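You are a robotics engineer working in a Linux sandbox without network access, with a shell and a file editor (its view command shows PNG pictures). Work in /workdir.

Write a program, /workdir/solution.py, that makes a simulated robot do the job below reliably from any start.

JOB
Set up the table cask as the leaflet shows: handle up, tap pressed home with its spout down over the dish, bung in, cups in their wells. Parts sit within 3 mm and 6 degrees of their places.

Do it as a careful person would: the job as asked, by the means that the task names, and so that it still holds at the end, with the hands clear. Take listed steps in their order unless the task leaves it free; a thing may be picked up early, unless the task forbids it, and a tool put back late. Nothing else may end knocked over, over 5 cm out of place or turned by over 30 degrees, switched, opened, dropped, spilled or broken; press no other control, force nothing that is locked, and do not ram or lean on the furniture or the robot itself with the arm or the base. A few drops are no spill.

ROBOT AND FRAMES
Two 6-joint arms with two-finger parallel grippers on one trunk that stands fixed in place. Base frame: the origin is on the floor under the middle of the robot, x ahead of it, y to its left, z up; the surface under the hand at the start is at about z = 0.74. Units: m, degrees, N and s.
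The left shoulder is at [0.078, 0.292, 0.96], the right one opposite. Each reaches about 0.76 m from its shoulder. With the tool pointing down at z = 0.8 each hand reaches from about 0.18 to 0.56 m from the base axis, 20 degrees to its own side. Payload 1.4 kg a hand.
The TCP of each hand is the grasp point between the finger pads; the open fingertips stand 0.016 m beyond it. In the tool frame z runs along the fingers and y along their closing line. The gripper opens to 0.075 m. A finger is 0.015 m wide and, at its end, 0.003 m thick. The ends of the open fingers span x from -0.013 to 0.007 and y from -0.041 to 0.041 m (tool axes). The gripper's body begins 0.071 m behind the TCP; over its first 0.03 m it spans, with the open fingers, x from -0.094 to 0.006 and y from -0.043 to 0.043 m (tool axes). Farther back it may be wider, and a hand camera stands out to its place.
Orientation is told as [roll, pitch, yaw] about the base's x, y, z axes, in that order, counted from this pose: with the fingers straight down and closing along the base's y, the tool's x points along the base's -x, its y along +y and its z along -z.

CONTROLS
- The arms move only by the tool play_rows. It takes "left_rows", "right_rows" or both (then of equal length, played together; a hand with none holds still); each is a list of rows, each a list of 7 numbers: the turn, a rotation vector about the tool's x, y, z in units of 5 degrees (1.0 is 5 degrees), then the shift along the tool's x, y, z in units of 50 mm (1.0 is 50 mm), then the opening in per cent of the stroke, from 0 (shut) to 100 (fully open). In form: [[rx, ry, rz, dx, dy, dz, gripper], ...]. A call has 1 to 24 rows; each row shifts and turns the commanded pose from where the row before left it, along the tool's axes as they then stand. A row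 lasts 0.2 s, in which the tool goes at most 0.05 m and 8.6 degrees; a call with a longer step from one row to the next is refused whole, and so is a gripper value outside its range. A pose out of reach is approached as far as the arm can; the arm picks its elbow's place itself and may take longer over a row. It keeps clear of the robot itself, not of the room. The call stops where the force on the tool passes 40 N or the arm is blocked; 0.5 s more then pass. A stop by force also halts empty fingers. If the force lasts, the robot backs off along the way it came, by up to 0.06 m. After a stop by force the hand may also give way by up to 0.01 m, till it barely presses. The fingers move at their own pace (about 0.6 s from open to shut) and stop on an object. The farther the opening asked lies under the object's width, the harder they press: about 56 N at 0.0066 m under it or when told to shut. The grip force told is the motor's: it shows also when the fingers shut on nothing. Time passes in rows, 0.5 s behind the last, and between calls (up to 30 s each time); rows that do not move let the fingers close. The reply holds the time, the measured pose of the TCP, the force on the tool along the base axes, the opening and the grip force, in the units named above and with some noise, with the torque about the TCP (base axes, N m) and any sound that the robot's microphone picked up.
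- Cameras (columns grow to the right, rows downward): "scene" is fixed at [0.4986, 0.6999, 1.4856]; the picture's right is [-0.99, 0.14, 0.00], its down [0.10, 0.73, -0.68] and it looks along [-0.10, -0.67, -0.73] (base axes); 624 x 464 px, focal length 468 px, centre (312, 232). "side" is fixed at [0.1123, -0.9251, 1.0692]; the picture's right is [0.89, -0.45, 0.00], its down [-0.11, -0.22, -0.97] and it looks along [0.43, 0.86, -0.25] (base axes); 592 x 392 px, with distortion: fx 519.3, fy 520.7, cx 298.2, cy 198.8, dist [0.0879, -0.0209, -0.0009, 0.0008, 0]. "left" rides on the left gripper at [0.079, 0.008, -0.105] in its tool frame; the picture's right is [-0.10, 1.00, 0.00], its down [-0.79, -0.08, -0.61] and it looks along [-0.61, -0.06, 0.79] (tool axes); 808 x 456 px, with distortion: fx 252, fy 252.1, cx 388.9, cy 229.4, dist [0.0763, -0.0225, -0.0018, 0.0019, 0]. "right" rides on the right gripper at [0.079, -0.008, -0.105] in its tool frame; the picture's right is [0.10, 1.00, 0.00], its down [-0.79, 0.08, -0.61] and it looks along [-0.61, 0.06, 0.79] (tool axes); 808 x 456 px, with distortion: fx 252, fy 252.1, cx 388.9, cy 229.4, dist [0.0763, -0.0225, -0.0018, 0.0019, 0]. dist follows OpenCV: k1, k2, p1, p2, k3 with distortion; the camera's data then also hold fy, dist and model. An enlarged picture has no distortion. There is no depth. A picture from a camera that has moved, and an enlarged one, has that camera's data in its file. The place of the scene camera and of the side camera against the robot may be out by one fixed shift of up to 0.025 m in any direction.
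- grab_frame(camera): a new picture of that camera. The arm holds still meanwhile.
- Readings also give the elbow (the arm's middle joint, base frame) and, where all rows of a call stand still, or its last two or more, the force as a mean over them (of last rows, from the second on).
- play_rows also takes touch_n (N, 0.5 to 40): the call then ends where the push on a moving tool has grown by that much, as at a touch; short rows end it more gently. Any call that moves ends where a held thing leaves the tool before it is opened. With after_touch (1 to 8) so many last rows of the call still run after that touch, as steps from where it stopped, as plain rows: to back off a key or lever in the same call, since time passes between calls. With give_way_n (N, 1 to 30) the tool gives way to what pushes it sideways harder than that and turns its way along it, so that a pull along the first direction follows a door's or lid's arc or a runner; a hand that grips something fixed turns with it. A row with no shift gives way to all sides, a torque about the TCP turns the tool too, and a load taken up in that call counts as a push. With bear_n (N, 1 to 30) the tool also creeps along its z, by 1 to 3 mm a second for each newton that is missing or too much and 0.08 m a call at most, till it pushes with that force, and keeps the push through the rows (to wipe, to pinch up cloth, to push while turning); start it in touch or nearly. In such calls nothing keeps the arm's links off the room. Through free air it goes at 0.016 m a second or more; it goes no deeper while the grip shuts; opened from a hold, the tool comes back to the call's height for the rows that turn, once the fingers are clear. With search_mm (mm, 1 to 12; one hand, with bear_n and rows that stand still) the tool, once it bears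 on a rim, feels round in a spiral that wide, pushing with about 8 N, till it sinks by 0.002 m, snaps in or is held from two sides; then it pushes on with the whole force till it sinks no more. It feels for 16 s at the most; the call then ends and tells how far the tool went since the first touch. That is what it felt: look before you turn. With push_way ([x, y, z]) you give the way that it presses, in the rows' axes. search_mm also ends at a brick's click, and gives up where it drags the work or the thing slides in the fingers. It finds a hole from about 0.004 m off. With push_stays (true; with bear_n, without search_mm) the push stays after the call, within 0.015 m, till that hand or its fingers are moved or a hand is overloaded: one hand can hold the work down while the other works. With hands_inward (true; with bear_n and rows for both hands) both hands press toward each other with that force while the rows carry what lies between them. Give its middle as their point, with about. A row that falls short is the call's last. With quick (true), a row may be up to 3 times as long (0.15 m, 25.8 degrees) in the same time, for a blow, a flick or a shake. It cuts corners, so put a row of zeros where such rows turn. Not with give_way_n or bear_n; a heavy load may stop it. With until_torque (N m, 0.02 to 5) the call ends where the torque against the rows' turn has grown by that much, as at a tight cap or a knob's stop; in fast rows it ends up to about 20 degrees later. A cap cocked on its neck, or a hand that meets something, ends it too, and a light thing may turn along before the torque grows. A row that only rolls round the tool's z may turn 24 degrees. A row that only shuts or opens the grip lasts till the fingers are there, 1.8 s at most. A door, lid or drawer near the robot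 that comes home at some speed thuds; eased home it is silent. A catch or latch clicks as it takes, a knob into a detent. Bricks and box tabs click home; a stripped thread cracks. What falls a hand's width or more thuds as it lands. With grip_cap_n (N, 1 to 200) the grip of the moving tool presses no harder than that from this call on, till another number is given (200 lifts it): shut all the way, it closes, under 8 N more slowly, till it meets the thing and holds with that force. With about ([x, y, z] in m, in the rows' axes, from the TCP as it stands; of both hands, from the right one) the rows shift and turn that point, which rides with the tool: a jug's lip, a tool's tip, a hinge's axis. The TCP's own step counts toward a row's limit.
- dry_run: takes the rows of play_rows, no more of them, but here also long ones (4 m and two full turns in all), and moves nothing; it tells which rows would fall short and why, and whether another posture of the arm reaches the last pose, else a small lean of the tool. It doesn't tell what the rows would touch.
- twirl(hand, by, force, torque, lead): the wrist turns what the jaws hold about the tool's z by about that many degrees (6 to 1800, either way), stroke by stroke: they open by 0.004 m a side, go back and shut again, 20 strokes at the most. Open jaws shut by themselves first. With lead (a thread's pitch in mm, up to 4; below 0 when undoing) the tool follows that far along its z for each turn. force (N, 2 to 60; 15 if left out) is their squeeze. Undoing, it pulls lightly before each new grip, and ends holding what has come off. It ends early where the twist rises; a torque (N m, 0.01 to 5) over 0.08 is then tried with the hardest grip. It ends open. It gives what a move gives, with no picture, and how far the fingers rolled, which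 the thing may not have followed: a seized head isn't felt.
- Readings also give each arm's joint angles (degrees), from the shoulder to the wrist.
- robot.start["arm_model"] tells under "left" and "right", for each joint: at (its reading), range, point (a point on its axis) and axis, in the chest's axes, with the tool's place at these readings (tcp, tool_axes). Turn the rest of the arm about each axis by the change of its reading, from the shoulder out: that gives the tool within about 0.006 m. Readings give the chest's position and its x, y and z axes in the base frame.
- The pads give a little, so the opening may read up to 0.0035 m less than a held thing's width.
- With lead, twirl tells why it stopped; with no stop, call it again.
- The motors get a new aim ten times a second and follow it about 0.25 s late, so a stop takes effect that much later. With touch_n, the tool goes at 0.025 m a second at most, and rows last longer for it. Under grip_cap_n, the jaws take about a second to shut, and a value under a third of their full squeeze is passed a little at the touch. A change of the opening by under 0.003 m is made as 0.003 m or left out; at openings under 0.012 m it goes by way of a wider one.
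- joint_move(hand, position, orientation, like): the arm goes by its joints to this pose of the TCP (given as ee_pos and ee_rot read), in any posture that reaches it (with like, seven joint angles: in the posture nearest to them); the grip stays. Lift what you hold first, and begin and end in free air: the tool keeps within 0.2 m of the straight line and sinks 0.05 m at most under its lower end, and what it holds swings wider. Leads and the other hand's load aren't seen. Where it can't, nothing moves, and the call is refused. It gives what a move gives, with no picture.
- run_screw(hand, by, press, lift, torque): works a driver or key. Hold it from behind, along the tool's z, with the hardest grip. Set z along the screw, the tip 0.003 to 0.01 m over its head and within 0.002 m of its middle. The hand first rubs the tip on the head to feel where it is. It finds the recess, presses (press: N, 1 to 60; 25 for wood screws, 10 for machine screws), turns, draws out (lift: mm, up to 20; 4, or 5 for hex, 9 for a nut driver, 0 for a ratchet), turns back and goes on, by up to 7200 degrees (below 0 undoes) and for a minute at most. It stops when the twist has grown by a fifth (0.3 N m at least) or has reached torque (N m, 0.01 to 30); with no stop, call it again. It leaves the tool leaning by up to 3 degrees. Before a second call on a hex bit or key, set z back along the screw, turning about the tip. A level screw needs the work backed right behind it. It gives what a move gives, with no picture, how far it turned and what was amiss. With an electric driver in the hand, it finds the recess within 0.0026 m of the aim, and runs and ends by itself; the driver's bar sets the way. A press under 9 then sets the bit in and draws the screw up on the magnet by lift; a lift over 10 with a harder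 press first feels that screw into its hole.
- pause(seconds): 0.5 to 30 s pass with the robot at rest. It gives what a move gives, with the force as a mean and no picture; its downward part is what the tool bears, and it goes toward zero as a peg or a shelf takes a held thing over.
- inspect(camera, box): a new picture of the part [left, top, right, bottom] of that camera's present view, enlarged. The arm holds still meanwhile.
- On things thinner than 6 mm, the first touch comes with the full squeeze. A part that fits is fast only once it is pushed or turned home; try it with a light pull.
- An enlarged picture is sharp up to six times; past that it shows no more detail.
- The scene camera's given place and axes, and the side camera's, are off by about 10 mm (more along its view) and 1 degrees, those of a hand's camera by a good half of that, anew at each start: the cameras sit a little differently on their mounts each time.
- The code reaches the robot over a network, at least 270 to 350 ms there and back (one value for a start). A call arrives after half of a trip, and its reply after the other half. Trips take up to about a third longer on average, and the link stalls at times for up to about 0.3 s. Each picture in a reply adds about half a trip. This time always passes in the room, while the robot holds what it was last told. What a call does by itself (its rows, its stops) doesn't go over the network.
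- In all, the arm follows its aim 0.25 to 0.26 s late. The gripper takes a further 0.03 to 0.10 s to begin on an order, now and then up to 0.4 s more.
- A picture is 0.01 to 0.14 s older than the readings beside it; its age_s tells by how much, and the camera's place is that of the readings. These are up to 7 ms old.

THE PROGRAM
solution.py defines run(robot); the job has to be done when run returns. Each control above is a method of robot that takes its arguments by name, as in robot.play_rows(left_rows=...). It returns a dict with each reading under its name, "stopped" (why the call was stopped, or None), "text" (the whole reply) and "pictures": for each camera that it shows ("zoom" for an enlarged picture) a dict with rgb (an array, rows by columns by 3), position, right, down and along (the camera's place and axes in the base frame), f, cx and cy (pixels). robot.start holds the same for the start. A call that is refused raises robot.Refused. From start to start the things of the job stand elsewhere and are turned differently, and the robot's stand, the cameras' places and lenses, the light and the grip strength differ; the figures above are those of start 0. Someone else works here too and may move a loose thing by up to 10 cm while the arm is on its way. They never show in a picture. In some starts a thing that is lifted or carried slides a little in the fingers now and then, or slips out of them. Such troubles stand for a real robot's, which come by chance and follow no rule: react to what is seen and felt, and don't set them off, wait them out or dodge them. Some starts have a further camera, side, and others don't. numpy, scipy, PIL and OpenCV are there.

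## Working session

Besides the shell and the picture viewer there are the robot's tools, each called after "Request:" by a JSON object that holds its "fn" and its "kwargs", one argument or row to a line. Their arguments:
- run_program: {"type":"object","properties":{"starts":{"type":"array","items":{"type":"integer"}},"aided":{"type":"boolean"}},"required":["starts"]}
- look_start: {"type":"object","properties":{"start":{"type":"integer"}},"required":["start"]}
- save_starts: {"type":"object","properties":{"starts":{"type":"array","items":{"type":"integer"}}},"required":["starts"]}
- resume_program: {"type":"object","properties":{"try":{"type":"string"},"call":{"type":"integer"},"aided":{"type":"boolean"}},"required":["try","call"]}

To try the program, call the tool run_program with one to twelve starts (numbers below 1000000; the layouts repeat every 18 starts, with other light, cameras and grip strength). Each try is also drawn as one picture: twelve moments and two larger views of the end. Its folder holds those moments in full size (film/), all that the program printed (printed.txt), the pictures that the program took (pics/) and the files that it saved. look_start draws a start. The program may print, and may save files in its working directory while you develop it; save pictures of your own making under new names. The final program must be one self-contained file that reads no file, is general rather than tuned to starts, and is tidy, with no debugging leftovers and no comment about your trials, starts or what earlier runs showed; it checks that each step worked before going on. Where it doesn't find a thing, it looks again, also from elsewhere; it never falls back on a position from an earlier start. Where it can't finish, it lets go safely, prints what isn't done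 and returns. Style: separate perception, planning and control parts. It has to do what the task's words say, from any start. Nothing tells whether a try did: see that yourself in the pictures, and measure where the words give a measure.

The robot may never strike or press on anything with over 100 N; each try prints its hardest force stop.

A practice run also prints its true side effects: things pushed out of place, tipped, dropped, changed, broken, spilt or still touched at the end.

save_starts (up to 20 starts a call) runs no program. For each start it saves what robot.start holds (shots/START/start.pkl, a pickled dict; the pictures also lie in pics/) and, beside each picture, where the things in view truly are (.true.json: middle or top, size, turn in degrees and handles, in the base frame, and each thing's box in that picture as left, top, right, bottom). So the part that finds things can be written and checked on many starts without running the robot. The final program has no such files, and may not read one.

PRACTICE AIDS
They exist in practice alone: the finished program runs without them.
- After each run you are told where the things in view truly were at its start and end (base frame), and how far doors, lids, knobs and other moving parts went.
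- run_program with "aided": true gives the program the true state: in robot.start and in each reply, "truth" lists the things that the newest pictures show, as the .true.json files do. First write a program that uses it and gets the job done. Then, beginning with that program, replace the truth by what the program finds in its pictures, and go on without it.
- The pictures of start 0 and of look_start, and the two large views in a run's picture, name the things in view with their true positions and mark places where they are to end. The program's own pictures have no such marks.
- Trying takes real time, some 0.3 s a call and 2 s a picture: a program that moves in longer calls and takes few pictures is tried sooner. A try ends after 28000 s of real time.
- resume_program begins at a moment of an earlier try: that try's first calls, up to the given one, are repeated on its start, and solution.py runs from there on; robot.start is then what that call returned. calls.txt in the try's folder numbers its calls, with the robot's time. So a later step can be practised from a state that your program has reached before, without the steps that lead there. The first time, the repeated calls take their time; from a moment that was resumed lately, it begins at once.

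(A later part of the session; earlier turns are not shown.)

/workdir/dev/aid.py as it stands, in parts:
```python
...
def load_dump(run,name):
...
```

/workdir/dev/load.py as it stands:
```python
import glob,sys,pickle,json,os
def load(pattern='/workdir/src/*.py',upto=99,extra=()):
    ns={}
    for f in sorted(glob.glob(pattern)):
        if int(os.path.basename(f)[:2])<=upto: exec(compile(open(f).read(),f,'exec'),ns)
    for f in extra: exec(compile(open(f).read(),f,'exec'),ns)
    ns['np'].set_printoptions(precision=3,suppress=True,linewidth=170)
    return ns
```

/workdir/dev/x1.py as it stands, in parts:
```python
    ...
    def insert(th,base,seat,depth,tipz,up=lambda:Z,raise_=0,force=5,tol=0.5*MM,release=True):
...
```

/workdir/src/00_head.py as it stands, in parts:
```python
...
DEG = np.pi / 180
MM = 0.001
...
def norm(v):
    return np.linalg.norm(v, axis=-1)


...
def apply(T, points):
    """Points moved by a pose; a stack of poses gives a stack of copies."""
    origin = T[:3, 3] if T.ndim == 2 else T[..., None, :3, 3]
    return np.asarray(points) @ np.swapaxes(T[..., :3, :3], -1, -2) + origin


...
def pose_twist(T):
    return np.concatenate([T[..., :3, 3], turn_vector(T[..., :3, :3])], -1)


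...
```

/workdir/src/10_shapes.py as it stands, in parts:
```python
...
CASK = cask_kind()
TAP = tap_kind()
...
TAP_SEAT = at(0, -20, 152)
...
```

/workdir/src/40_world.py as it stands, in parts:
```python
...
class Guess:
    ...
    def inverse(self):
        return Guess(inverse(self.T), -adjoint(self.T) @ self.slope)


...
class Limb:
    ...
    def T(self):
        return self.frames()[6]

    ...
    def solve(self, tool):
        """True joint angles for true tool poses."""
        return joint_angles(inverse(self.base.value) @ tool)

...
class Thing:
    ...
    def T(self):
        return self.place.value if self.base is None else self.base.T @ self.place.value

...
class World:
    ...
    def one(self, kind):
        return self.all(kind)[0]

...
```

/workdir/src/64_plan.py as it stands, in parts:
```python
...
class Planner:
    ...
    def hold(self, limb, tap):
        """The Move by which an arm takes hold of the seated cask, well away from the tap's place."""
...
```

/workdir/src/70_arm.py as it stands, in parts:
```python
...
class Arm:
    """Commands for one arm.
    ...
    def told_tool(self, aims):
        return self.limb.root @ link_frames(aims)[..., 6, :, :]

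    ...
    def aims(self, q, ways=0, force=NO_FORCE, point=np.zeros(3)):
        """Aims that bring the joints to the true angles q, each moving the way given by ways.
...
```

```bash
cd /workdir; for n in 0 1 3; do echo == $n; awk '/FILL tap/{f=1} /FILL (bung|cup|saddle)/{if(f)exit} f' runs/020_start$n/log.txt | grep -v "mark 0" | sed 's/stopped in row/r/; s/the arm was blocked; the commanded pose is now the measured one/blk/' | cut -c1-190 | head -70; done
```

```text
== 0
 331    759 FILL tap [ 0.462 -0.035  0.844]
 331    759   plan ('right', 'A', np.float64(28.3), 18, array([7., 1., 4.]), array([-0.8, -0.1,  0.6])) 14s
 348    806   picked 16.5 [-4.3 -0.  -0.1 -0.6 -0.3  0.3]
 348    806   plan ('right', 'A', np.float64(19.7), 19, array([10.,  2.,  7.]), array([-0.8, -0.1,  0.6])) 1s
 352    814   put down tap air [ 1.4  9.8 -0.3 -0.1 -0.3 -1.1]
 352    814   plan ('left', '', np.float64(11.6), 18, array([ 0.,  0., 43.]), array([-0. , -0.2, -1. ])) 1s
 372    868   picked 16.5 [-3.2  0.2  1.3  0.4 -0.8 -0.6]
 372    868   plan ('left', '', np.float64(9.4), 19, array([-0.,  3., 41.]), array([ 0. , -0.1, -1. ])) 2s
 395    936     lag left [ 1.3  2.9 -1.1 -4.8  0.6  2.3] [-67.  37. 129. -56. -64. -23.]
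 399    941     lag left [ 1.1  2.8 -0.9 -4.9  0.6  2.7] [-64.  38. 127. -56. -62. -22.]
 412    993     line_up J1 10 rocks 3.50 seen 3.01
 419   1017     line_up J1 4 rocks 0.44 seen 0.16
 425   1026     pushed [-0.   0.7  7.   0.2 -0.2 -0.1] F [0.4, 1.1, -1.3]  cask [ 1.3 -0.7  1.1 -0.6 -1.7  0.4] sad [-1.2, 0.0] Fh [-3.1, -1.7, 4.2]
 429   1032     pushed [-0.5  0.5  1.6  0.6  0.2  0.3] F [-1.6, -0.2, -0.8]  cask [ 0.9 -1.2  3.3 -1.1 -1.5  0.5] sad [-3.7, 0.0] Fh [3.4, -0.5, 7.3]
 430   1038 STOPPED r 12 (right hand): blk
 433   1038     pushed [-0.1 -0.1  1.5  0.1  0.4  0.1] F [0.6, -0.5, -0.5]  cask [ 1.5 -1.1  3.2 -0.9 -1.6  0.7] sad [-3.5, 0.0] Fh [1.4, 0.2, 2.0]
 434   1045 STOPPED r 14 (right hand): blk
 437   1045     pushed [-0.4 -0.1  1.4  0.1 -0.3 -0.1] F [-0.8, -0.7, -0.1]  cask [ 2.2 -0.3  0.6 -0.2 -1.8  0.6] sad [-0.1, 0.0] Fh [3.1, 0.7, 2.0]
 438   1052 STOPPED r 15 (right hand): blk
 441   1052     pushed [-0.2 -0.5  1.3  0.1 -0.4 -1. ] F [-0.3, -0.6, 1.3]  cask [ 2.6  0.5 -1.3  0.4 -1.8  0.6] sad [1.5, 0.0] Fh [4.2, 2.1, 3.1]
 442   1059 STOPPED r 16 (right hand): blk
 445   1059     pushed [-0.1 -0.6  1.3 -0.   0.1 -0.9] F [-0.6, -0.7, 0.6]  cask [ 3.2  1.6 -3.7  1.1 -2.1  0.5] sad [3.4, 0.0] Fh [5.0, 1.4, 3.2]
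 446   1067 STOPPED r 17 (right hand): blk
 449   1067     pushed [-0.3 -0.4  1.2  0.3 -0.  -0.7] F [-2.6, -0.9, 0.4]  cask [ 3.7  2.1 -5.2  1.4 -2.3  0.6] sad [4.0, 0.0] Fh [5.5, 1.4, 2.9]
 450   1072 STOPPED r 9 (right hand): blk
 453   1072     pushed [-0.4 -0.5  1.2  0.  -0.1 -1. ] F [-3.1, -1.2, 0.0]  cask [ 4.1  2.7 -6.5  1.8 -2.5  0.6] sad [5.7, 0.0] Fh [4.8, 0.8, 2.9]
 454   1077 STOPPED r 9 (right hand): blk
 457   1077     pushed [-0.3 -0.5  1.3  0.3 -0.2 -1.4] F [-2.7, -1.0, -0.4]  cask [ 4.3  2.8 -7.   1.8 -2.6  0.5] sad [5.9, 0.0] Fh [5.4, 1.9, 2.5]
 458   1082 STOPPED r 9 (right hand): blk
 461   1082     pushed [-0.2 -0.5  1.5 -0.6 -0.1 -1.4] F [-1.2, -0.9, 0.2]  cask [ 5.1  4.1 -7.2  2.6 -3.   0.4] sad [6.2, -0.0] Fh [6.5, 2.8, 4.2]
 462   1087 STOPPED r 9 (right hand): blk
 465   1087     pushed [-0.3 -0.4  1.3 -0.2  0.1 -1.4] F [-0.9, -0.7, 0.0]  cask [ 5.6  4.3 -8.1  2.8 -3.3  0.5] sad [6.4, -0.0] Fh [6.2, 3.5, 3.6]
 466   1092 STOPPED r 8 (right hand): blk
 469   1092     pushed [-0.4 -0.4  1.3 -0.  -0.1 -1.4] F [-0.7, -1.6, 0.7]  cask [ 5.7  4.3 -9.   2.8 -3.4  0.5] sad [7.8, -0.0] Fh [5.3, 2.0, 2.9]
 470   1097 STOPPED r 8 (right hand): blk
 473   1097     pushed [-0.4 -0.3  1.3  0.2 -0.2 -1.4] F [-2.3, -1.0, -0.2]  cask [ 5.4  4.  -9.7  2.7 -3.3  0.6] sad [8.0, -0.0] Fh [5.9, 1.9, 3.5]
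 474   1102 STOPPED r 9 (right hand): blk
 477   1102     pushed [-0.2 -0.5  1.4 -0.4 -0.7 -1.2] F [-2.0, 0.1, 0.0]  cask [  5.7   4.4 -10.7   3.   -3.3   0.5] sad [8.3, -0.0] Fh [6.1, 2.5, 3.6]
 478   1107 STOPPED r 8 (right hand): blk
 481   1107     pushed [-0.3 -0.4  1.4 -0.3 -0.7 -1. ] F [-2.4, -0.8, 0.5]  cask [  5.6   4.4 -11.6   3.   -3.3   0.6] sad [8.5, -0.0] Fh [5.8, 0.4, 3.4]
 482   1112 STOPPED r 8 (right hand): blk
 485   1112     pushed [-0.2 -0.4  1.4 -0.3 -1.  -0.8] F [-3.5, -1.1, 0.9]  cask [  5.7   4.6 -12.5   3.2  -3.3   0.7] sad [8.7, -0.0] Fh [6.0, 1.1, 2.1]
 486   1117 STOPPED r 9 (right hand): blk
 488   1117     pushed [-0.3 -0.3  1.5 -0.2 -0.9 -1.7] F [-3.1, -0.1, 0.4]  cask [  5.6   4.9 -13.7   3.4  -3.3   0.7] sad [8.9, -0.0] Fh [5.5, 1.6, 3.2]
 491   1121     pushed [-0.2 -0.2  1.6  0.2 -0.9 -3. ] F [-4.7, 0.1, 1.7]  cask [  5.7   5.  -14.1   3.4  -3.5   0.7] sad [8.9, -0.0] Fh [1.9, -1.3, 2.1]
 500   1134     track cask main 0.96 ['scene', 'side', 'left', 'right'] [-4.  -2.4  7.9 -1.6  2.7 -0.6]
 503   1134     track tap main 0 ['scene', 'side', 'left'] [-0.  0.  0.  0.  0.  0.]
 506   1134     track tap main 0 ['scene', 'side', 'left'] [0. 0. 0. 0. 0. 0.]
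 506   1134 TROUBLE the tap is not where it was @ ['fill', 'run', 'see']
 511   1134   identify scene tap [0.567 0.219] -> None
 512   1134   identify scene tap [0.636 0.195] -> None
 513   1134   identify scene tap [0.582 0.176] -> None
 514   1134   identify scene tap [0.649 0.148] -> None
 515   1134   identify scene tap [0.596 0.126] -> None
 516   1134   identify side tap [ 0.47  -0.154] -> None
 517   1134   identify side tap [0.543 0.188] -> None
 518   1134   identify side tap [0.624 0.521] -> None
 519   1134   identify side tap [0.51  0.092] -> None
 520   1134   identify left tap [ 0.456 -0.165] -> None
 521   1134   identify left tap [ 0.403 -0.113] -> None
 522   1134   identify left tap [ 0.451 -0.135] -> None
 523   1134   identify left tap [ 0.43  -0.139] -> None
 524   1134   identify right tap [0.742 0.57 ] -> None
 525   1134   identify right tap [0.756 0.598] -> None
 526   1134   identify right tap [0.495 0.595] -> None
 530   1172   identify right tap [0.436 0.6  ] -> None
 531   1172   identify right tap [0.458 0.599] -> None
 532   1172   identify right tap [0.213 0.598] -> None
 534   1186     lag right [-1.9 -0.8  4.4 -2.7 -2.2 -1.2] [-73. -14.  96.  83.   2.   1.]
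 539   1199   identify left tap [0.419 0.096] -> None
== 1
 277    656 FILL tap [0.459 0.062 0.844]
 277    656   plan ('left', 'TA', np.float64(34.7), 4, array([18., 22., 28.]), array([-1. , -0.3, -0. ])) 18s
 292    708   picked 4.3 [ 0.  -0.   1.4 -0.2 -0.2  0. ]
 292    708   plan ('left', 'TA', np.float64(35.4), 6, array([17., 22., 28.]), array([-0.9, -0.3, -0. ])) 17s
 302    741   put down tap table [ 0.1 -0.5 -0.2 -0.   0.3  0.9]
 302    741   plan ('left', 'A', np.float64(25.2), 4, array([17., 25., 28.]), array([-0.8, -0.6,  0. ])) 9s
 317    773   picked 3.9 [-1.1  0.2 -0.1  0.  -0.5 -0.1]
 317    773   plan ('left', 'TAA', np.float64(42.2), 6, array([16., 26., 28.]), array([-0.8, -0.6, -0. ])) 26s
 330    819   put down tap table [ 0.1 -0.1  2.7 -0.2  0.4  2. ]
 330    819   plan ('left', 'A', np.float64(26.3), 18, array([9., 2., 6.]), array([-0.9, -0.2,  0.3])) 13s
 342    850   picked 16.7 [ 0.2 -0.4 -0.  -1.7 -0.3  0.5]
 342    850   plan ('left', 'A', np.float64(20.6), 19, array([9., 2., 6.]), array([-0.9, -0.2,  0.3])) 1s
 345    856   put down tap air [-1.1  2.8  1.7 -0.1  0.3 -0.1]
 345    856   plan ('right', '', np.float64(12.6), 18, array([ 0.,  0., 43.]), array([ 0. , -0.2, -1. ])) 1s
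 366    914   picked 16.7 [ 0.3 -0.  -2.8  0.5  0.9  0.6]
 366    914   plan ('right', '', np.float64(8.5), 19, array([ 0.,  1., 46.]), array([ 0. , -0.2, -1. ])) 2s
 397    993     line_up J1 2 rocks 0.34 seen 0.42
 404   1003     pushed [ 0.1  0.5  2.8  1.1 -1.1  0.4] F [0.6, -0.5, -1.3]  cask [-1.8 -1.5  2.3 -1.   1.5  0.1] sad [0.0, -0.0] Fh [4.6, -1.5, 5.9]
 408   1009     pushed [ 0.1  0.4  1.3  0.1  0.2 -0.1] F [-2.8, -1.0, -1.5]  cask [-1.7 -1.3  2.1 -0.7  1.4 -0. ] sad [0.0, -0.1] Fh [3.8, -0.8, 6.1]
 409   1015 STOPPED r 12 (left hand): blk
 412   1015     pushed [0.1 0.3 1.2 0.  0.1 0.1] F [-0.7, -0.3, -0.7]  cask [-2.  -1.2  2.  -0.7  1.5 -0.1] sad [0.0, -0.1] Fh [-0.4, 0.5, 0.7]
 413   1022 STOPPED r 15 (left hand): blk
 416   1022     pushed [ 0.1  0.1  1.4 -0.2  0.1  0. ] F [-0.9, -0.3, 0.3]  cask [-2.  -0.9  2.  -0.5  1.5 -0.2] sad [0.0, -0.1] Fh [-0.5, 0.5, 1.0]
 417   1028 STOPPED r 15 (left hand): blk
 420   1028     pushed [ 0.  -0.   1.3 -0.1 -0.4 -0. ] F [-0.5, -0.1, -0.1]  cask [-2.4 -0.8  1.9 -0.5  1.8  0. ] sad [-0.0, -0.0] Fh [2.1, 0.3, 2.1]
 421   1035 STOPPED r 16 (left hand): blk
 424   1035     pushed [-0.  -0.   1.4 -0.2 -0.4  0.5] F [-0.9, 0.8, 0.0]  cask [-2.7 -0.7  1.9 -0.3  1.9 -0.1] sad [-0.0, -0.0] Fh [1.4, -0.5, 0.6]
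 425   1042 STOPPED r 17 (left hand): blk
 428   1042     pushed [-0.1 -0.   1.3 -0.3 -0.3  0.4] F [-1.8, -0.4, -0.3]  cask [-2.9 -0.6  2.  -0.2  2.1 -0.2] sad [-0.0, -0.0] Fh [1.2, 0.7, 2.3]
 429   1047 STOPPED r 9 (left hand): blk
 432   1047     pushed [-0.  -0.1  1.3 -0.5 -0.6  0.7] F [-2.0, 0.6, -0.3]  cask [-3.3 -0.2  2.2 -0.   2.3 -0.3] sad [-0.0, -0.0] Fh [1.4, 0.6, 1.7]
 433   1052 STOPPED r 9 (left hand): blk
 433   1052 SOUND heard: snap
 437   1055     pushed [ 0.1  0.   0.1 -0.3 -0.6  0.6] F [-0.1, -0.1, 0.0]  cask [-3.9  0.5  2.8  0.4  2.6 -0.3] sad [-0.0, -0.1] Fh [3.0, -0.3, 4.9]
 449   1068   => 0.1 mm 0.4 deg [-0.   0.1  0.1  0.4 -0.1  0.1]
== 3
 341    775 FILL tap [ 0.494 -0.081  0.844]
 341    775   plan ('left', 'AA', np.float64(42.9), 4, array([16., 27., 28.]), array([-0.7, -0.7, -0. ])) 21s
 358    825   picked 4.0 [ 0.5  0.1 -0.3 -0.   0.1  0.2]
 358    825   plan ('left', 'TA', np.float64(38.5), 6, array([16., 27., 28.]), array([-0.7, -0.7, -0. ])) 19s
 370    862   put down tap table [ 0.2 -2.1  3.1 -0.2  0.2 -0.2]
 370    862   plan ('left', 'TA', np.float64(38.8), 4, array([16., 27., 28.]), array([-0.7, -0.7, -0. ])) 14s
 384    894   picked 4.0 [ 0.   0.  -0.8 -0.1  0.7  0.2]
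 384    894   plan ('left', 'AA', np.float64(41.1), 6, array([16., 27., 28.]), array([-0.7, -0.7, -0. ])) 24s
 387    920   put down tap air [ 1.4 -2.6  2.3 -0.3 -0.   0.1]
 387    920   plan ('left', 'TA', np.float64(38.4), 6, array([16., 27., 28.]), array([-0.7, -0.7, -0. ])) 7s
 400    949   put down tap table [-0.   0.2 -1.5 -0.   0.6  0.8]
 400    949   plan ('left', 'A', np.float64(29.8), 18, array([ 9.,  2., 14.]), array([-0.9, -0.2, -0.3])) 11s
 414    980   picked 16.6 [-1.2  0.1 -0.1  0.7  4.1 -0.1]
 414    980   plan ('left', 'A', np.float64(24.7), 19, array([ 9.,  2., 13.]), array([-1. , -0.2, -0.2])) 1s
 418    988   put down tap air [-0.7  1.  -0.5 -0.1 -0.4 -0.3]
 418    988   plan ('right', '', np.float64(16.6), 18, array([-0.,  2., 43.]), array([ 0. , -0.3, -1. ])) 1s
 441   1048   picked 16.6 [-1.7 -0.   1.5 -0.3  0.1  1.6]
 441   1048   => 208.9 mm 124.4 deg [-162.9   98.1   96.    13.5   54.5  111. ]
 441   1048 off tap [-162.9   98.1   96.    13.5   54.5  111. ]
 441   1048 FILL tap [ 0.494 -0.081  0.844]
 441   1048   plan ('right', '', np.float64(14.2), 19, array([ 0.,  3., 41.]), array([-0. , -0.3, -1. ])) 1s
 471   1132     line_up J3 5 rocks 0.23 seen 1.36
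 474   1139     line_up J3 1 rocks 0.06 seen 0.42
 477   1148 STOPPED r 13 (left hand): blk
 479   1148     pushed [ 0.3  0.7  5.7 -0.  -0.1 -1. ] F [0.7, 0.1, 0.5]  cask [ 0.3 -0.8  0.9 -0.3 -0.2  0.1] sad [-0.0, -0.1] Fh [0.3, -0.9, 0.2]
 480   1154 STOPPED r 15 (left hand): blk
 482   1154     pushed [ 0.4  0.4  2.3 -0.3  0.  -0.6] F [0.2, -0.3, 0.2]  cask [ 0.6 -0.8  1.2 -0.3 -0.3  0.2] sad [-0.1, -0.1] Fh [3.1, -0.4, 2.0]
 483   1160 STOPPED r 16 (left hand): blk
 485   1160     pushed [ 0.3  0.2  1.4 -0.6  0.2 -0.4] F [-0.2, 0.1, -1.1]  cask [ 0.3 -0.4  1.2 -0.1 -0.3  0.3] sad [-0.1, -0.1] Fh [2.7, -2.1, 3.2]
 486   1164 STOPPED r 9 (left hand): blk
 488   1164     pushed [ 0.   0.2  1.6 -1.3 -0.  -0.3] F [-0.9, -0.5, 0.0]  cask [-0.3  1.   1.5  0.6 -0.   0.5] sad [-0.2, -0.1] Fh [4.7, -1.9, 5.2]
 489   1168 STOPPED r 9 (left hand): blk
 491   1168     pushed [ 0.3  0.2  1.5 -1.4 -0.3 -0.4] F [-0.8, 0.1, 0.8]  cask [-0.5  1.3  1.3  0.8  0.1  0.5] sad [-0.2, -0.1] Fh [5.3, -3.0, 6.4]
 492   1172 STOPPED r 9 (left hand): blk
 494   1172     pushed [ 0.3  0.2  1.6 -1.5 -0.4 -0. ] F [-0.9, -0.5, 0.2]  cask [-0.9  1.7  1.   1.   0.3  0.4] sad [-0.2, -0.1] Fh [3.8, -1.8, 3.4]
 495   1176 STOPPED r 9 (left hand): blk
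 497   1176     pushed [ 0.4  0.1  1.6 -1.8 -0.8 -0.1] F [-0.6, -0.7, 0.9]  cask [-1.7  2.6  0.7  1.5  0.7  0.6] sad [-0.1, -0.1] Fh [5.1, -2.0, 6.1]
 498   1180 STOPPED r 9 (left hand): blk
 500   1180     pushed [ 0.3  0.2  1.5 -1.6 -0.8 -0.2] F [-1.5, 0.1, 0.2]  cask [-2.6  3.3 -0.6  1.9  1.2  0.8] sad [-0.0, -0.1] Fh [3.8, -1.6, 6.0]
 501   1185 STOPPED r 9 (left hand): blk
 503   1185     pushed [ 0.3  0.   1.8 -1.6 -0.8 -0.3] F [-2.0, 0.7, -0.2]  cask [-3.2  4.1 -2.   2.4  1.6  1.1] sad [1.9, -0.1] Fh [1.4, -0.4, 2.8]
 504   1189 STOPPED r 9 (left hand): blk
 506   1189     pushed [ 0.5  0.2  1.7 -1.9 -1.1 -0.7] F [-0.6, 0.0, 0.0]  cask [-4.1  5.2 -3.2  3.   2.1  1.4] sad [2.3, -0.1] Fh [3.3, -1.7, 7.6]
 507   1193 STOPPED r 9 (left hand): blk
 509   1193     pushed [ 0.8  0.2  1.6 -1.3 -0.7 -1.2] F [-0.4, -0.1, -0.2]  cask [-4.8  4.9 -5.6  2.8  2.4  1.9] sad [4.4, -0.1] Fh [1.1, -0.2, 0.9]
 510   1198 STOPPED r 8 (left hand): blk
 512   1198     pushed [ 0.6  0.2  1.7 -1.5 -0.9 -1.1] F [-0.8, -0.3, -0.6]  cask [-5.8  5.6 -6.4  3.3  2.9  2.6] sad [4.6, -0.1] Fh [2.8, -0.5, 3.2]
 513   1202 STOPPED r 9 (left hand): blk
 515   1202     pushed [ 0.7  0.1  1.7 -2.1 -0.8 -1. ] F [-0.3, -0.1, -1.4]  cask [-6.9  6.3 -8.2  3.7  3.4  3. ] sad [4.9, -0.1] Fh [3.0, -1.4, 3.4]
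 516   1206 STOPPED r 9 (left hand): blk
 518   1206     pushed [ 0.5  0.1  1.6 -2.5 -0.4 -1. ] F [-0.9, 0.6, -2.3]  cask [-7.7  7.1 -9.9  4.2  3.9  3.6] sad [7.8, -0.1] Fh [3.7, -2.4, 6.0]
 519   1210 STOPPED r 8 (left hand): blk
 521   1210     pushed [ 0.5  0.   1.7 -2.8 -0.6 -1.2] F [-1.2, -0.5, -0.7]  cask [ -8.9   8.3 -11.    4.8   4.4   4.2] sad [8.1, -0.1] Fh [1.7, -1.0, 2.4]
 522   1214 STOPPED r 8 (left hand): blk
 524   1214     pushed [ 0.6 -0.   1.7 -3.1 -0.6 -0.8] F [-2.1, -0.5, -0.4]  cask [-10.3   9.3 -12.8   5.4   5.    4.5] sad [8.4, -0.1] Fh [4.5, -1.4, 3.5]
 527   1218     pushed [ 0.5 -0.3  2.  -2.9 -0.8 -1.4] F [-0.8, -0.3, -1.8]  cask [-10.3   8.9 -13.1   5.2   4.9   5.1] sad [8.4, -0.1] Fh [-6.4, 4.4, 3.4]
 533   1238     line_up J3 3 rocks 0.40 seen 2.80
 538   1256     line_up J3 3 rocks 0.31 seen 0.41
 540   1264 STOPPED r 13 (left hand): blk
 542   1264     pushed [0.6 0.3 4.9 0.5 0.5 0.3] F [-0.1, -0.6, -0.2]  cask [ -5.4   5.9 -11.    3.8   3.7   6. ] sad [5.6, -0.1] Fh [-0.3, 0.4, 2.6]
 543   1270 STOPPED r 15 (left hand): blk
 545   1270     pushed [ 0.5  0.2  1.7  0.7  0.7 -0. ] F [0.2, 0.1, 0.1]  cask [-5.4  5.6 -9.1  3.6  3.4  5.8] sad [2.6, -0.1] Fh [3.1, -0.7, 3.0]
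 546   1276 STOPPED r 16 (left hand): blk
 548   1276     pushed [ 0.4 -0.4  1.5 -0.1  0.1 -0.1] F [-1.3, 0.7, 1.0]  cask [-5.4  6.1 -8.9  3.9  3.4  5.9] sad [2.4, -0.1] Fh [1.2, -0.7, 2.4]
 549   1280 STOPPED r 9 (left hand): blk
 551   1280     pushed [ 0.4 -0.3  1.6 -1.2 -0.9 -0.4] F [-0.2, -0.1, 1.8]  cask [-7.1  7.5 -8.1  4.8  4.1  6.3] sad [2.1, -0.1] Fh [2.9, -2.1, 4.2]
 552   1284 STOPPED r 8 (left hand): blk
 554   1284     pushed [ 0.1  0.   1.5 -1.  -0.3 -0.6] F [-0.5, -0.6, -0.8]  cask [-7.2  7.4 -8.3  4.7  4.1  6.7] sad [1.9, -0.1] Fh [4.6, -1.9, 5.4]
 555   1288 STOPPED r 8 (left hand): blk
 557   1288     pushed [ 0.1  0.1  1.6 -1.1 -0.4 -0.9] F [-0.9, -0.3, -0.4]  cask [-7.3  7.7 -8.3  4.9  4.1  7.1] sad [1.7, -0.1] Fh [1.4, -1.5, 1.0]
```

```bash
cd /workdir; ls runs/020_start0 | grep -v "^v0" | tr '\n' ' '; echo; sed -n 424,432p runs/020_start0/calls.txt | cut -c1-300; echo; awk '/FILL tap/{f=1} /FILL (bung|cup|saddle)/{if(f)exit} f' runs/017_start15/log.txt | grep -v "mark 0" | cut -c1-170 | tail -16; grep -n "CASK\b" src/10_shapes.py; sed -n '/^def cask/,/^def /p' src/10_shapes.py
```

```text
calls.txt film film.png log.txt pics printed.txt solution.py w0051s.pkl w0081.pkl w0131t.pkl w0136.pkl w0153.pkl w0187.pkl w0220.pkl w0234t.pkl w0242.pkl w0264t.pkl w0268.pkl w0331.pkl w0506t.pkl w0645.pkl w0645t.pkl w0686.pkl w0730.pkl w0773.pkl w0889t.pkl 
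424 1026.7 s inspect
425 1027.2 s inspect
426 1031.7 s play_rows
427 1032.0 s inspect
428 1032.5 s inspect
429 1033.0 s inspect
430 1038.1 s play_rows
431 1038.5 s inspect
432 1039.0 s inspect

 342    645   plan ('left', '', np.float64(7.8), 19, array([ 1.,  4., 42.]), array([-0.1, -0.3, -0.9])) 1s
 372    717     line_up J1 4 rocks 0.46 seen 0.69
 377    730     line_up J1 2 rocks 0.33 seen 0.46
 382    738     pushed [-0.1  0.2  1.7 -0.5 -0.1 -0.2] F [-2.8, -0.1, 0.8]  cask [-0.5 -0.6  0.6 -0.4  0.3  0.5] sad [0.1, -0.2] Fh [0.8, -1.3, 1.9]
 386    743     pushed [-0.2  0.2  1.  -0.4 -0.1  0.3] F [1.3, 5.0, -1.2]  cask [-0.5 -0.5  0.4 -0.3  0.3  0.5] sad [0.1, -0.2] Fh [-1.4, -3.9, 5.2]
 390    748     pushed [-0.2  0.2  0.9 -0.2  0.2  0. ] F [-1.9, 5.3, 0.4]  cask [-0.5 -0.4  0.2 -0.3  0.3  0.4] sad [0.2, -0.2] Fh [1.8, -5.4, 7.8]
 394    754     pushed [-0.1  0.3  0.9 -0.2  0.3  0.1] F [-0.8, 8.2, -0.6]  cask [-0.6 -0.5  0.  -0.3  0.3  0.4] sad [0.2, -0.2] Fh [0.8, -7.6, 9.1]
 398    759     pushed [-0.1  0.1  0.8 -0.4  0.1  0.2] F [0.5, 10.8, -0.3]  cask [-0.6 -0.5 -0.1 -0.2  0.3  0.3] sad [0.3, -0.2] Fh [-1.1, -9.9, 9.8]
 402    764     pushed [-0.2  0.2  0.8 -0.3  0.4  0.3] F [-1.9, 11.3, -1.5]  cask [-0.5 -0.4 -0.3 -0.2  0.3  0.3] sad [0.4, -0.1] Fh [2.3, -10.9, 14.7]
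 406    770     pushed [-0.   0.2  0.7 -0.3 -0.1  0.2] F [-1.9, 13.6, -1.2]  cask [-0.7 -0.3 -0.5 -0.1  0.3  0.2] sad [0.4, -0.1] Fh [-0.1, -12.5, 15.4]
 410    775     pushed [-0.   0.1  0.7 -0.5  0.1  0.7] F [0.1, 17.1, -1.2]  cask [-0.7 -0.2 -0.8 -0.   0.3  0.1] sad [0.5, -0.0] Fh [-0.7, -15.7, 17.5]
 414    780     pushed [-0.1  0.2  0.6 -0.4  0.3  0.4] F [-0.5, 17.7, -0.9]  cask [-0.7 -0.1 -1.   0.1  0.3  0.1] sad [0.6, 0.1] Fh [0.2, -15.3, 19.5]
 415    786 SOUND heard: snap
 418    786     pushed [-0.1 -0.3 -0.2 -0.3  0.2  0.3] F [-3.1, 19.0, -1.6]  cask [-0.7 -0.2 -1.   0.   0.3  0. ] sad [0.6, 0.1] Fh [-0.2, -17.6, 21.7]
 422    790     pushed [-0.2 -0.4 -0.4  0.1  0.2  0.4] F [-0.7, 1.9, -2.1]  cask [-0.9 -0.1 -1.1  0.   0.4  0. ] sad [0.5, 0.2] Fh [-0.3, 0.1, 3.0]
 434    805   => 0.3 mm 0.5 deg [-0.  -0.2 -0.1  0.3  0.1  0.5]
118:CASK = cask_kind()
def cask_kind():
    """The origin is in the middle of the blind head; z points to the tap, y to the handle."""
    low = [(43.9, 0), (44.7, 1.75), (46.9, 14), (49.9, 32), (51.7, 50), (52.4, 58)]
    staves = low + [(51.85, 70)] + [(r, 140 - z) for r, z in low[::-1]]
    body = lathe([(0, 2), (38, 2), (38, 0)] + staves + [(38, 140), (38, 138), (0, 138)], 20,
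                 (2, 4, 5, 7, 8, 10, 11, 13, 14, 16), round_=False)
    tap_boss = rod((0, -20, 137), (0, -20, 152), 12, 24, (2,)) + mark(circle(0, -20, 5.8, 20), 152)
    bung_boss = rod((0, 0, 40), (0, 0, 63), 12, 24, (2,)) + mark(circle(0, 0, 6.4, 20), 63)
    handle = [rod((0, 82, 70), (0, 82, 114), 7.8)]
    handle += [rod((0, 40, z), (0, 77, z), 2.75, 12, ()) for z in (62, 122)]
    handle += [rod((0, 77, z), (0, 82, end), 2.75, 8, ()).blank() for z, end in ((62, 70), (122, 114))]
    pieces = [body, tap_boss, bung_boss.moved(shift(0, 0, 32 * MM) @ spin(X, -90 * DEG))] + handle
    mesh = sum(pieces[1:], body)
    rests = [np.eye(4)] + [shift(0, 0, 52 * MM) @ pose(swing(up, Z)) for up in (Y, X - Y / 3, -X - Y / 3)]
    return Kind('cask', mesh, pieces, rests, rests[:1], mass=0.3)


def tap_kind():
```

```bash
cd /workdir; cat src/10_shapes.py | sed -n 30,140p; cat src/20_robot.py | sed -n 1,75p
```

```text
    face = faces[np.argmin(faces[:, :3] @ unit(up))]
    return shift(0, 0, -face[3]) @ pose(swing(-face[:3], Z))


PLINTH_TOP = 24
WELL_DEPTH = 11
CUP_WELLS = [(98, 50), (-98, 50), (98, -40), (-98, -40)]
DISH_WELL = (0, -73)
SLOTS = [(0, 77), (0, -7)]
RACK_TOP = 17
RACK_SLOTS = [(0, 30), (0, -30)]
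BLOCK_TOP = 20
BLOCK_HOLES = [(-30, 0, 5.8), (30, 0, 6.7)]


def plinth_kind():
    body = box((-130, -110, 0), (130, 110, PLINTH_TOP))
    rims = [circle(*well, 18.85) for well in CUP_WELLS] + [circle(*DISH_WELL, 24.9)]
    rims += [rectangle(*slot, 70.3, 12.4) for slot in SLOTS]
    return Kind('plinth', sum((mark(rim, PLINTH_TOP) for rim in rims), body))


def block_kind():
    body = box((-60, -30, 0), (60, 30, BLOCK_TOP))
    return Kind('tap block', sum((mark(circle(*hole), BLOCK_TOP) for hole in BLOCK_HOLES), body))


def saddle_kind():
    """The origin is in the middle of the shoulders; the tenon points down."""
    def both_sides(half):
        return half + [(-x, z) for x, z in half[::-1]]

    horn = [(44, 29.8), (54, 73.7), (44, 73.7), (14, 43.8)]
    foot = [(50, 0), (50, 11.7), (44, 29.8)]
    mesh = plate(both_sides([(35, -10), (35, 0)] + foot + horn[1:]), -5.8, 5.8, hub=(0, 5))
    pieces = [both_sides(foot + horn[-1:]), horn, both_sides(horn)[4:], both_sides([(35, -10), (35, 0)])]
    return Kind('saddle', mesh, [plate(piece, -6, 6) for piece in pieces],
                [lying(mesh, Y), lying(mesh, Z)], [lying(mesh, Z)], copies=2, mass=0.04)


def cask_kind():
    """The origin is in the middle of the blind head; z points to the tap, y to the handle."""
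    low = [(43.9, 0), (44.7, 1.75), (46.9, 14), (49.9, 32), (51.7, 50), (52.4, 58)]
    staves = low + [(51.85, 70)] + [(r, 140 - z) for r, z in low[::-1]]
    body = lathe([(0, 2), (38, 2), (38, 0)] + staves + [(38, 140), (38, 138), (0, 138)], 20,
                 (2, 4, 5, 7, 8, 10, 11, 13, 14, 16), round_=False)
    tap_boss = rod((0, -20, 137), (0, -20, 152), 12, 24, (2,)) + mark(circle(0, -20, 5.8, 20), 152)
    bung_boss = rod((0, 0, 40), (0, 0, 63), 12, 24, (2,)) + mark(circle(0, 0, 6.4, 20), 63)
    handle = [rod((0, 82, 70), (0, 82, 114), 7.8)]
    handle += [rod((0, 40, z), (0, 77, z), 2.75, 12, ()) for z in (62, 122)]
    handle += [rod((0, 77, z), (0, 82, end), 2.75, 8, ()).blank() for z, end in ((62, 70), (122, 114))]
    pieces = [body, tap_boss, bung_boss.moved(shift(0, 0, 32 * MM) @ spin(X, -90 * DEG))] + handle
    mesh = sum(pieces[1:], body)
    rests = [np.eye(4)] + [shift(0, 0, 52 * MM) @ pose(swing(up, Z)) for up in (Y, X - Y / 3, -X - Y / 3)]
    return Kind('cask', mesh, pieces, rests, rests[:1], mass=0.3)


def tap_kind():
    """The origin is at the shoulder; z points to the front, y to the key."""
    key = plate([(11.8, 27), (11.8, 29), (10.6, 30.1), (-10.6, 30.1), (-11.8, 29), (-11.8, 27),
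                 (-10.6, 25.8), (10.6, 25.8)], 14.3, 22.7)
    key.crease[:] = False
    barrel = lathe([(0, -11), (3.95, -11), (5.46, -9.5), (5.46, 0), (8.95, 0), (8.95, 38), (7, 40), (0, 40)],
                   24, (1, 3, 4, 6))
    rest = [rod((0, 0, 28), (0, -24, 28), 4, 16), rod((0, 0, 28), (0, 15.3, 28), 3.5, 16), key]
    mesh = sum(rest, barrel)
    pieces = [rod((0, 0, -11), (0, 0, 0), 5.5, 12), rod((0, 0, 0), (0, 0, 40), 9, 12)] + rest
    sides = [shift(0, 0, 9 * MM) @ pose(swing((x, 0.2, 0), Z)) for x in (0.98, -0.98)]
    return Kind('tap', mesh, pieces, sides + [lying(mesh, -Z)], sides, mass=0.06)


def turned_kind(name, profile, creases, side, mass, pieces=None):
    mesh = lathe(profile, 32, creases)
    rests = [lying(mesh, up) for up in (Z, -Z, side)]
    return Kind(name, mesh, pieces or [lathe(profile, 16)], rests, rests[:1], 24, mass)


def leaflet_kind():
    """The origin is in the middle of the sheet's foot; the sheet leans back towards x."""
    sheet = box((0, -210, 0), (2, 210, 303)).moved(shift(0, 0, 2 * MM) @ spin(Y, 29.3 * DEG))
    return Kind('leaflet', sheet + box((0, -210, 0), (191, 210, 2)))


PLINTH = plinth_kind()
RACK = Kind('saddle rack', box((-60, -55, 0), (60, 55, RACK_TOP)), copies=2)
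BLOCK = block_kind()
LEAFLET = leaflet_kind()
SADDLE = saddle_kind()
CASK = cask_kind()
TAP = tap_kind()
DISH = turned_kind('dish', [(0, 0), (24, 0), (24, 22), (20.8, 22), (20.8, 3), (0, 3)], (1, 2, 3), X, 0.03)
CUP = turned_kind('cup', [(0, 0), (17.1, 0), (18.15, 17), (20.2, 33), (22, 46), (18.9, 46), (15, 4), (0, 4)],
                  (1, 4, 5), (1, 0, 0.1), 0.03)
BUNG = turned_kind('bung', [(0, 0), (4.85, 0), (6.25, 1.4), (6.25, 11), (11, 11), (11, 27), (9, 29), (0, 29)],
                   (1, 3, 4, 5, 6), X, 0.01, [rod((0, 0, 0), (0, 0, 11), 6.25), rod((0, 0, 11), (0, 0, 29), 11)])


FLAT_TOPS = {PLINTH: PLINTH_TOP * MM, RACK: RACK_TOP * MM, BLOCK: BLOCK_TOP * MM}


def at(*millimetres):
    return shift(np.array(millimetres) * MM)


RACK_SEATS = [at(*slot, RACK_TOP) for slot in RACK_SLOTS]
SADDLE_SEATS = [at(*slot, PLINTH_TOP) for slot in SLOTS]
DISH_SEAT = at(*DISH_WELL, PLINTH_TOP - WELL_DEPTH)
CUP_SEATS = [at(*well, PLINTH_TOP - WELL_DEPTH) for well in CUP_WELLS]
CASK_SEAT = at(0, 105, PLINTH_TOP + 100) @ spin(X, 90 * DEG)
TAP_SEAT = at(0, -20, 152)
BUNG_SEAT = at(0, 52, 32) @ spin(X, -90 * DEG)


# ======================================================================================
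# The robot's model
# ======================================================================================

JOINT_AXES = np.array([Z, Y, Y, Y, X, Z])
JOINT_STEPS = np.array([(0, 0, 0), (20, 0, 0), (0, 0, 264), (-60, 0, 245), (0, 0, 74), (0, 0, 0)]) * MM
TOOL_STEP = at(44, 0, 166.3)
JOINT_LOW = np.array([-140, -86, 19, -87, -82, -117]) * DEG
JOINT_HIGH = np.array([140, 116, 173, 87, 82, 117]) * DEG
LINK_MASSES = [(1, 1.24, (0, 0, 0.13)), (2, 0.85, (-0.054, 0, 0.12)), (3, 0.46, (0, 0, 0.054)),
               (4, 0.35, (0.03, 0, 0)), (5, 0.6, (0, 0, 0.07))]
STIFFNESS = np.array([80, 80, 80, 10, 10, 10])
GRAVITY = -9.81 * Z
STROKE = 75 * MM
FINGERTIP = 15 * MM


def link_frames(q):
    """Frames of the six links and of the tool, from the arm's base; q may be a stack."""
    frames = [np.eye(4)]
    for axis, step, angle in zip(JOINT_AXES, JOINT_STEPS, np.moveaxis(q, -1, 0)):
        frames.append(frames[-1] @ pose(turn(np.multiply.outer(angle, axis)), step))
    return np.stack(frames[1:] + [frames[-1] @ TOOL_STEP], -3)


def joint_angles(tool):
    """Joint angles, elbow up, for a tool pose from the arm's base; NaN where it is too far."""
    R = tool[..., :3, :3]
    wrist = tool[..., :3, 3] - R @ TOOL_STEP[:3, 3]
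    heading = np.arctan2(wrist[..., 1], wrist[..., 0])
    M = turn(np.multiply.outer(-heading, Z)) @ R
    pitch = np.arctan2(M[..., 0, 2], M[..., 2, 2]) % (2 * np.pi)
    upper, fore, short = norm(JOINT_STEPS[2:5])
    out = norm(wrist[..., :2]) - JOINT_STEPS[1, 0] - short * np.sin(pitch)
    up = wrist[..., 2] - short * np.cos(pitch)
    cosine = (out ** 2 + up ** 2 - upper ** 2 - fore ** 2) / (2 * upper * fore)
    bend = np.arccos(np.where(abs(cosine) <= 1, cosine, np.nan))
    shoulder = np.arctan2(out, up) - np.arctan2(fore * np.sin(bend), upper + fore * np.cos(bend))
    elbow = bend + np.arctan2(-JOINT_STEPS[3, 0], JOINT_STEPS[3, 2])
    return np.stack([heading, shoulder, elbow, pitch - shoulder - elbow,
                     -np.arcsin(np.clip(M[..., 1, 2], -1, 1)), np.arctan2(M[..., 1, 0], M[..., 1, 1])], -1)


def jacobian(frames, point):
    """Shift of a point of the hand and turn of the hand for each joint, in the frames' axes."""
    axes = np.einsum('...jab,jb->...ja', frames[..., :6, :3, :3], JOINT_AXES)
    levers = np.asarray(point)[..., None, :] - frames[..., :6, :3, 3]
    return np.swapaxes(np.concatenate([np.cross(axes, levers), axes], -1), -1, -2)


def joint_torques(frames, point, force):
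    """Torques that a force on a point of the hand puts on the joints."""
    return np.einsum('...ij,...i->...j', jacobian(frames, point)[..., :3, :], force)


def own_weight(frames):
    torques = 0
    for link, mass, centre in LINK_MASSES:
        point = frames[..., link, :3, :3] @ centre + frames[..., link, :3, 3]
        torques = torques + joint_torques(frames, point, mass * GRAVITY) * (np.arange(6) <= link)
    return torques


# A finger's sections in the tool's frame: z, its x range, its y range beyond half the opening.
FINGER = np.array([(-66, -94, 7, 4, 24), (-58, -94, 7, 4, 24), (-51.7, -75, 6.7, 3.3, 23.8),
                   (-43.3, -56.5, 6.5, 2.8, 20.7), (-12, -29.3, 6.5, 0.8, 7.5),
                   (5, -14, 6.3, 0, 4.5), (14.9, -4.2, 6.4, 0, 2.7)])
CARRIAGE = box((-94, -48, -87), (7, 48, -58)).blank()


def finger_mesh(opening, sections=FINGER):
    """Both fingers, with a crease along the inner edge that faces the hand's camera."""
    half = opening / 2 / MM
```

```bash
cd /workdir; cat > dev/lag1.py <<'EOF'
import sys,time; sys.path.insert(0,'/workdir/dev')
from load import *
globals().update(load(extra=['/workdir/dev/aid.py']))
for run,name,hl in (('020_start0','w0331',1),('020_start1','w0277',0),('020_start3','w0441',0)):
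    w,d=load_dump(run,name); P=Planner(w); l=w.limbs[hl]; tap=w.one(TAP); cask=w.one(CASK)
    h=P.hold(l,tap); q=l.solve(h.goal@h.grasp); arm=Arm(None,w,l); PAD=np.array([0,0,9])*MM
    print(run,'q',(q/DEG).round(),'tool z',(h.goal@h.grasp)[:3,2],'pt',apply(h.grasp,PAD))
    point=apply(h.grasp,PAD); lever=(point[1]-TAP_SEAT[1,3])/(112*MM-point[2]); up=cask.T[:3,2]
    a0=arm.aims(q)
    for f in (0,2,4,6,8,10,12,14,16,18,20):
        down=min(3+f*lever,26); a=arm.aims(q,0,up*min(f,down/lever)-down*Z,PAD)
        t=pose_twist(inverse(arm.told_tool(a0))@arm.told_tool(a)); print(f,((a-a0)/DEG).round(1),f'{norm(t[:3])/MM:.0f} mm {norm(t[3:])/DEG:.1f} deg')
EOF
OMP_NUM_THREADS=1 python dev/lag1.py
```

```text
020_start0 q [28. 51. 49. 46.  7. 11.] tool z [ 0.567  0.161 -0.808] pt [0.    0.059 0.033]
0 [ 0.   1.3  0.8  1.8 -0.2 -0. ] 23 mm 3.9 deg
2 [ 0.5  2.2  1.6  5.6 -1.4  0.1] 49 mm 9.5 deg
4 [ 0.9  3.1  2.4  9.2 -2.4  0.3] 75 mm 15.0 deg
6 [ 1.3  4.   3.2 12.8 -3.4  0.4] 99 mm 20.4 deg
8 [ 1.7  4.9  4.  16.5 -4.5  0.6] 123 mm 25.9 deg
10 [ 2.1  5.8  4.9 20.1 -5.5  0.7] 146 mm 31.3 deg
12 [ 2.4  6.7  5.7 23.7 -6.5  0.8] 168 mm 36.7 deg
14 [ 2.8  7.6  6.5 27.3 -7.5  0.9] 188 mm 42.2 deg
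16 [ 3.2  8.5  7.3 30.9 -8.5  1.1] 208 mm 47.6 deg
18 [ 3.6  9.5  8.1 34.6 -9.6  1.2] 227 mm 53.0 deg
20 [  4.   10.4   8.9  38.2 -10.6   1.3] 244 mm 58.4 deg
020_start1 q [-26.  45.  60.  41.  -7. -11.] tool z [ 0.566 -0.134 -0.813] pt [-0.     0.059  0.033]
0 [0.  1.2 0.8 1.9 0.3 0. ] 23 mm 3.9 deg
2 [-0.6  2.1  1.6  5.6  1.4 -0.1] 50 mm 9.5 deg
4 [-0.9  3.   2.4  9.3  2.5 -0.2] 76 mm 15.0 deg
6 [-1.3  3.9  3.3 13.   3.5 -0.4] 101 mm 20.5 deg
8 [-1.7  4.7  4.1 16.6  4.5 -0.5] 126 mm 26.0 deg
10 [-2.1  5.6  4.9 20.3  5.6 -0.6] 149 mm 31.5 deg
12 [-2.4  6.5  5.7 23.9  6.6 -0.8] 172 mm 36.9 deg
14 [-2.8  7.4  6.6 27.6  7.7 -0.9] 193 mm 42.4 deg
16 [-3.2  8.3  7.4 31.3  8.7 -1. ] 214 mm 47.8 deg
18 [-3.6  9.1  8.2 34.9  9.7 -1.1] 233 mm 53.3 deg
20 [-3.9 10.   9.  38.6 10.8 -1.3] 251 mm 58.7 deg
020_start3 q [-29.  52.  56.  23.  12. -56.] tool z [ 0.558 -0.538 -0.632] pt [0.004 0.078 0.079]
0 [ 0.   1.4  0.9  2.9 -1.   0.6] 32 mm 5.2 deg
2 [-0.8  4.1  2.9 10.4 -0.9  1.7] 101 mm 17.2 deg
4 [-1.5  6.9  4.9 17.7 -0.8  2.8] 165 mm 29.2 deg
6 [-2.2  9.6  6.9 25.  -0.7  3.9] 225 mm 41.1 deg
8 [-2.9 12.2  8.7 32.  -0.4  4.9] 276 mm 52.4 deg
10 [-3.2 12.2  8.8 32.7  0.4  4.9] 278 mm 53.2 deg
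12 [-3.2 12.2  8.8 32.7  0.4  4.9] 278 mm 53.2 deg
14 [-3.2 12.2  8.8 32.7  0.4  4.9] 278 mm 53.2 deg
16 [-3.2 12.2  8.8 32.7  0.4  4.9] 278 mm 53.2 deg
18 [-3.2 12.2  8.8 32.7  0.4  4.9] 278 mm 53.2 deg
20 [-3.2 12.2  8.8 32.7  0.4  4.9] 278 mm 53.2 deg
```

```bash
cd /workdir; grep -H SOUND runs/020_start*/log.txt runs/017*/log.txt | cut -c1-100; for n in 0 1 3; do echo == $n; awk '/FILL saddle/{f=1} /FILL dish/{exit} f' runs/020_start$n/log.txt | grep -E "FILL|pushed|=>|TROUB" | cut -c1-150; done; grep -A12 "FILL bung" runs/020_start1/log.txt | tail -3;  awk '/FILL bung/{f=1} /FILL cup/{exit} f' runs/020_start1/log.txt | grep -E "FILL|pushed|=>|TROUB|STOP" | cut -c1-150
```

```text
runs/020_start1/log.txt: 433   1052 SOUND heard: snap
runs/020_start5/log.txt: 540   1412 SOUND heard: thud
runs/017_start15/log.txt: 415    786 SOUND heard: snap
runs/017_start8/log.txt: 235    443 SOUND heard: thud
runs/017_start8/log.txt: 236    447 SOUND heard: thud
== 0
  81    146 FILL saddle [ 0.584 -0.033  0.764]
 131    319 TROUBLE the saddle has slid in the fingers @ ['run', 'enter', 'check_grip']
 136    326 FILL saddle [ 0.585 -0.033  0.764]
 149    353     pushed [ 0.6 -0.3  0.7  0.3  0.2  0. ] F [-0.1, -0.1, -0.3] 
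 153    360   => 0.7 mm 0.1 deg [ 0.6  0.1  0.4  0.1 -0.   0.1]
 153    360 FILL saddle [ 0.501 -0.034  0.764]
 183    427     pushed [ 0.6 -0.5  0.5  0.1 -0.1  0. ] F [-3.5, 2.1, -0.9] 
 187    433   => 0.7 mm 0.1 deg [ 0.5 -0.2  0.4  0.1 -0.1  0.1]
== 1
  91    189 FILL saddle [0.585 0.066 0.764]
 135    299     pushed [ 1.3  3.  10.1  0.7 -0.1  0. ] F [3.4, 0.3, 0.6] 
 148    321     pushed [-0.2 -0.1  0.3  0.2 -0.1 -0.1] F [6.4, -0.4, -0.1] 
 153    328   => 0.4 mm 0.4 deg [-0.2  0.   0.3  0.3 -0.1 -0.2]
 153    328 FILL saddle [0.5   0.063 0.764]
 172    375 TROUBLE the saddle has slid in the fingers @ ['run', 'approach', 'check_grip']
 175    378 FILL saddle [0.5   0.063 0.764]
 189    407     pushed [0.1 0.2 0.4 0.3 0.1 0.3] F [1.5, -0.7, 0.0] 
 193    413   => 0.3 mm 0.1 deg [ 0.1 -0.1  0.3 -0.  -0.   0.1]
== 3
  84    148 FILL saddle [ 0.615 -0.059  0.764]
 140    297     pushed [-0.   0.4  2.3 -0.2  0.1 -0. ] F [-7.7, 2.2, -0.9] 
 145    306     pushed [ 0.5  0.3  0.5  0.2 -0.2  0.1] F [6.6, -2.6, 0.9] 
 150    314   => 0.6 mm 0.1 deg [ 0.4  0.4  0.2  0.1 -0.   0.1]
 150    314 FILL saddle [ 0.533 -0.075  0.764]
 185    394     pushed [-0.1  0.2  0.6  0.2  0.3  0.1] F [-2.0, 1.0, -0.3] 
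 190    402   => 0.5 mm 0.0 deg [ 0.3  0.2  0.4 -0.   0.  -0. ]
 504   1224     pushed [0.8 0.6 2.2 0.7 0.5 0.3] F [0.8, -0.6, 1.1] 
 508   1231   => 0.1 mm 0.3 deg [ -0.1   0.1  -0.    0.3   0.2 -74.6]
 508   1231 FILL cup [ 0.56  -0.033  0.753]
 449   1068 FILL bung [0.58  0.067 0.915]
 496   1208     pushed [0.8 0.2 2.2 0.5 0.7 0.2] F [3.4, -1.7, 1.8] 
 500   1216     pushed [0.7 0.6 2.2 0.8 0.5 0. ] F [3.2, -0.2, 0.9] 
 501   1223 STOPPED stopped in row 21 (left hand): the arm was blocked (hand on something outside); the commanded pose is now the measured one
 504   1224     pushed [0.8 0.6 2.2 0.7 0.5 0.3] F [0.8, -0.6, 1.1] 
 508   1231   => 0.1 mm 0.3 deg [ -0.1   0.1  -0.    0.3   0.2 -74.6]
```

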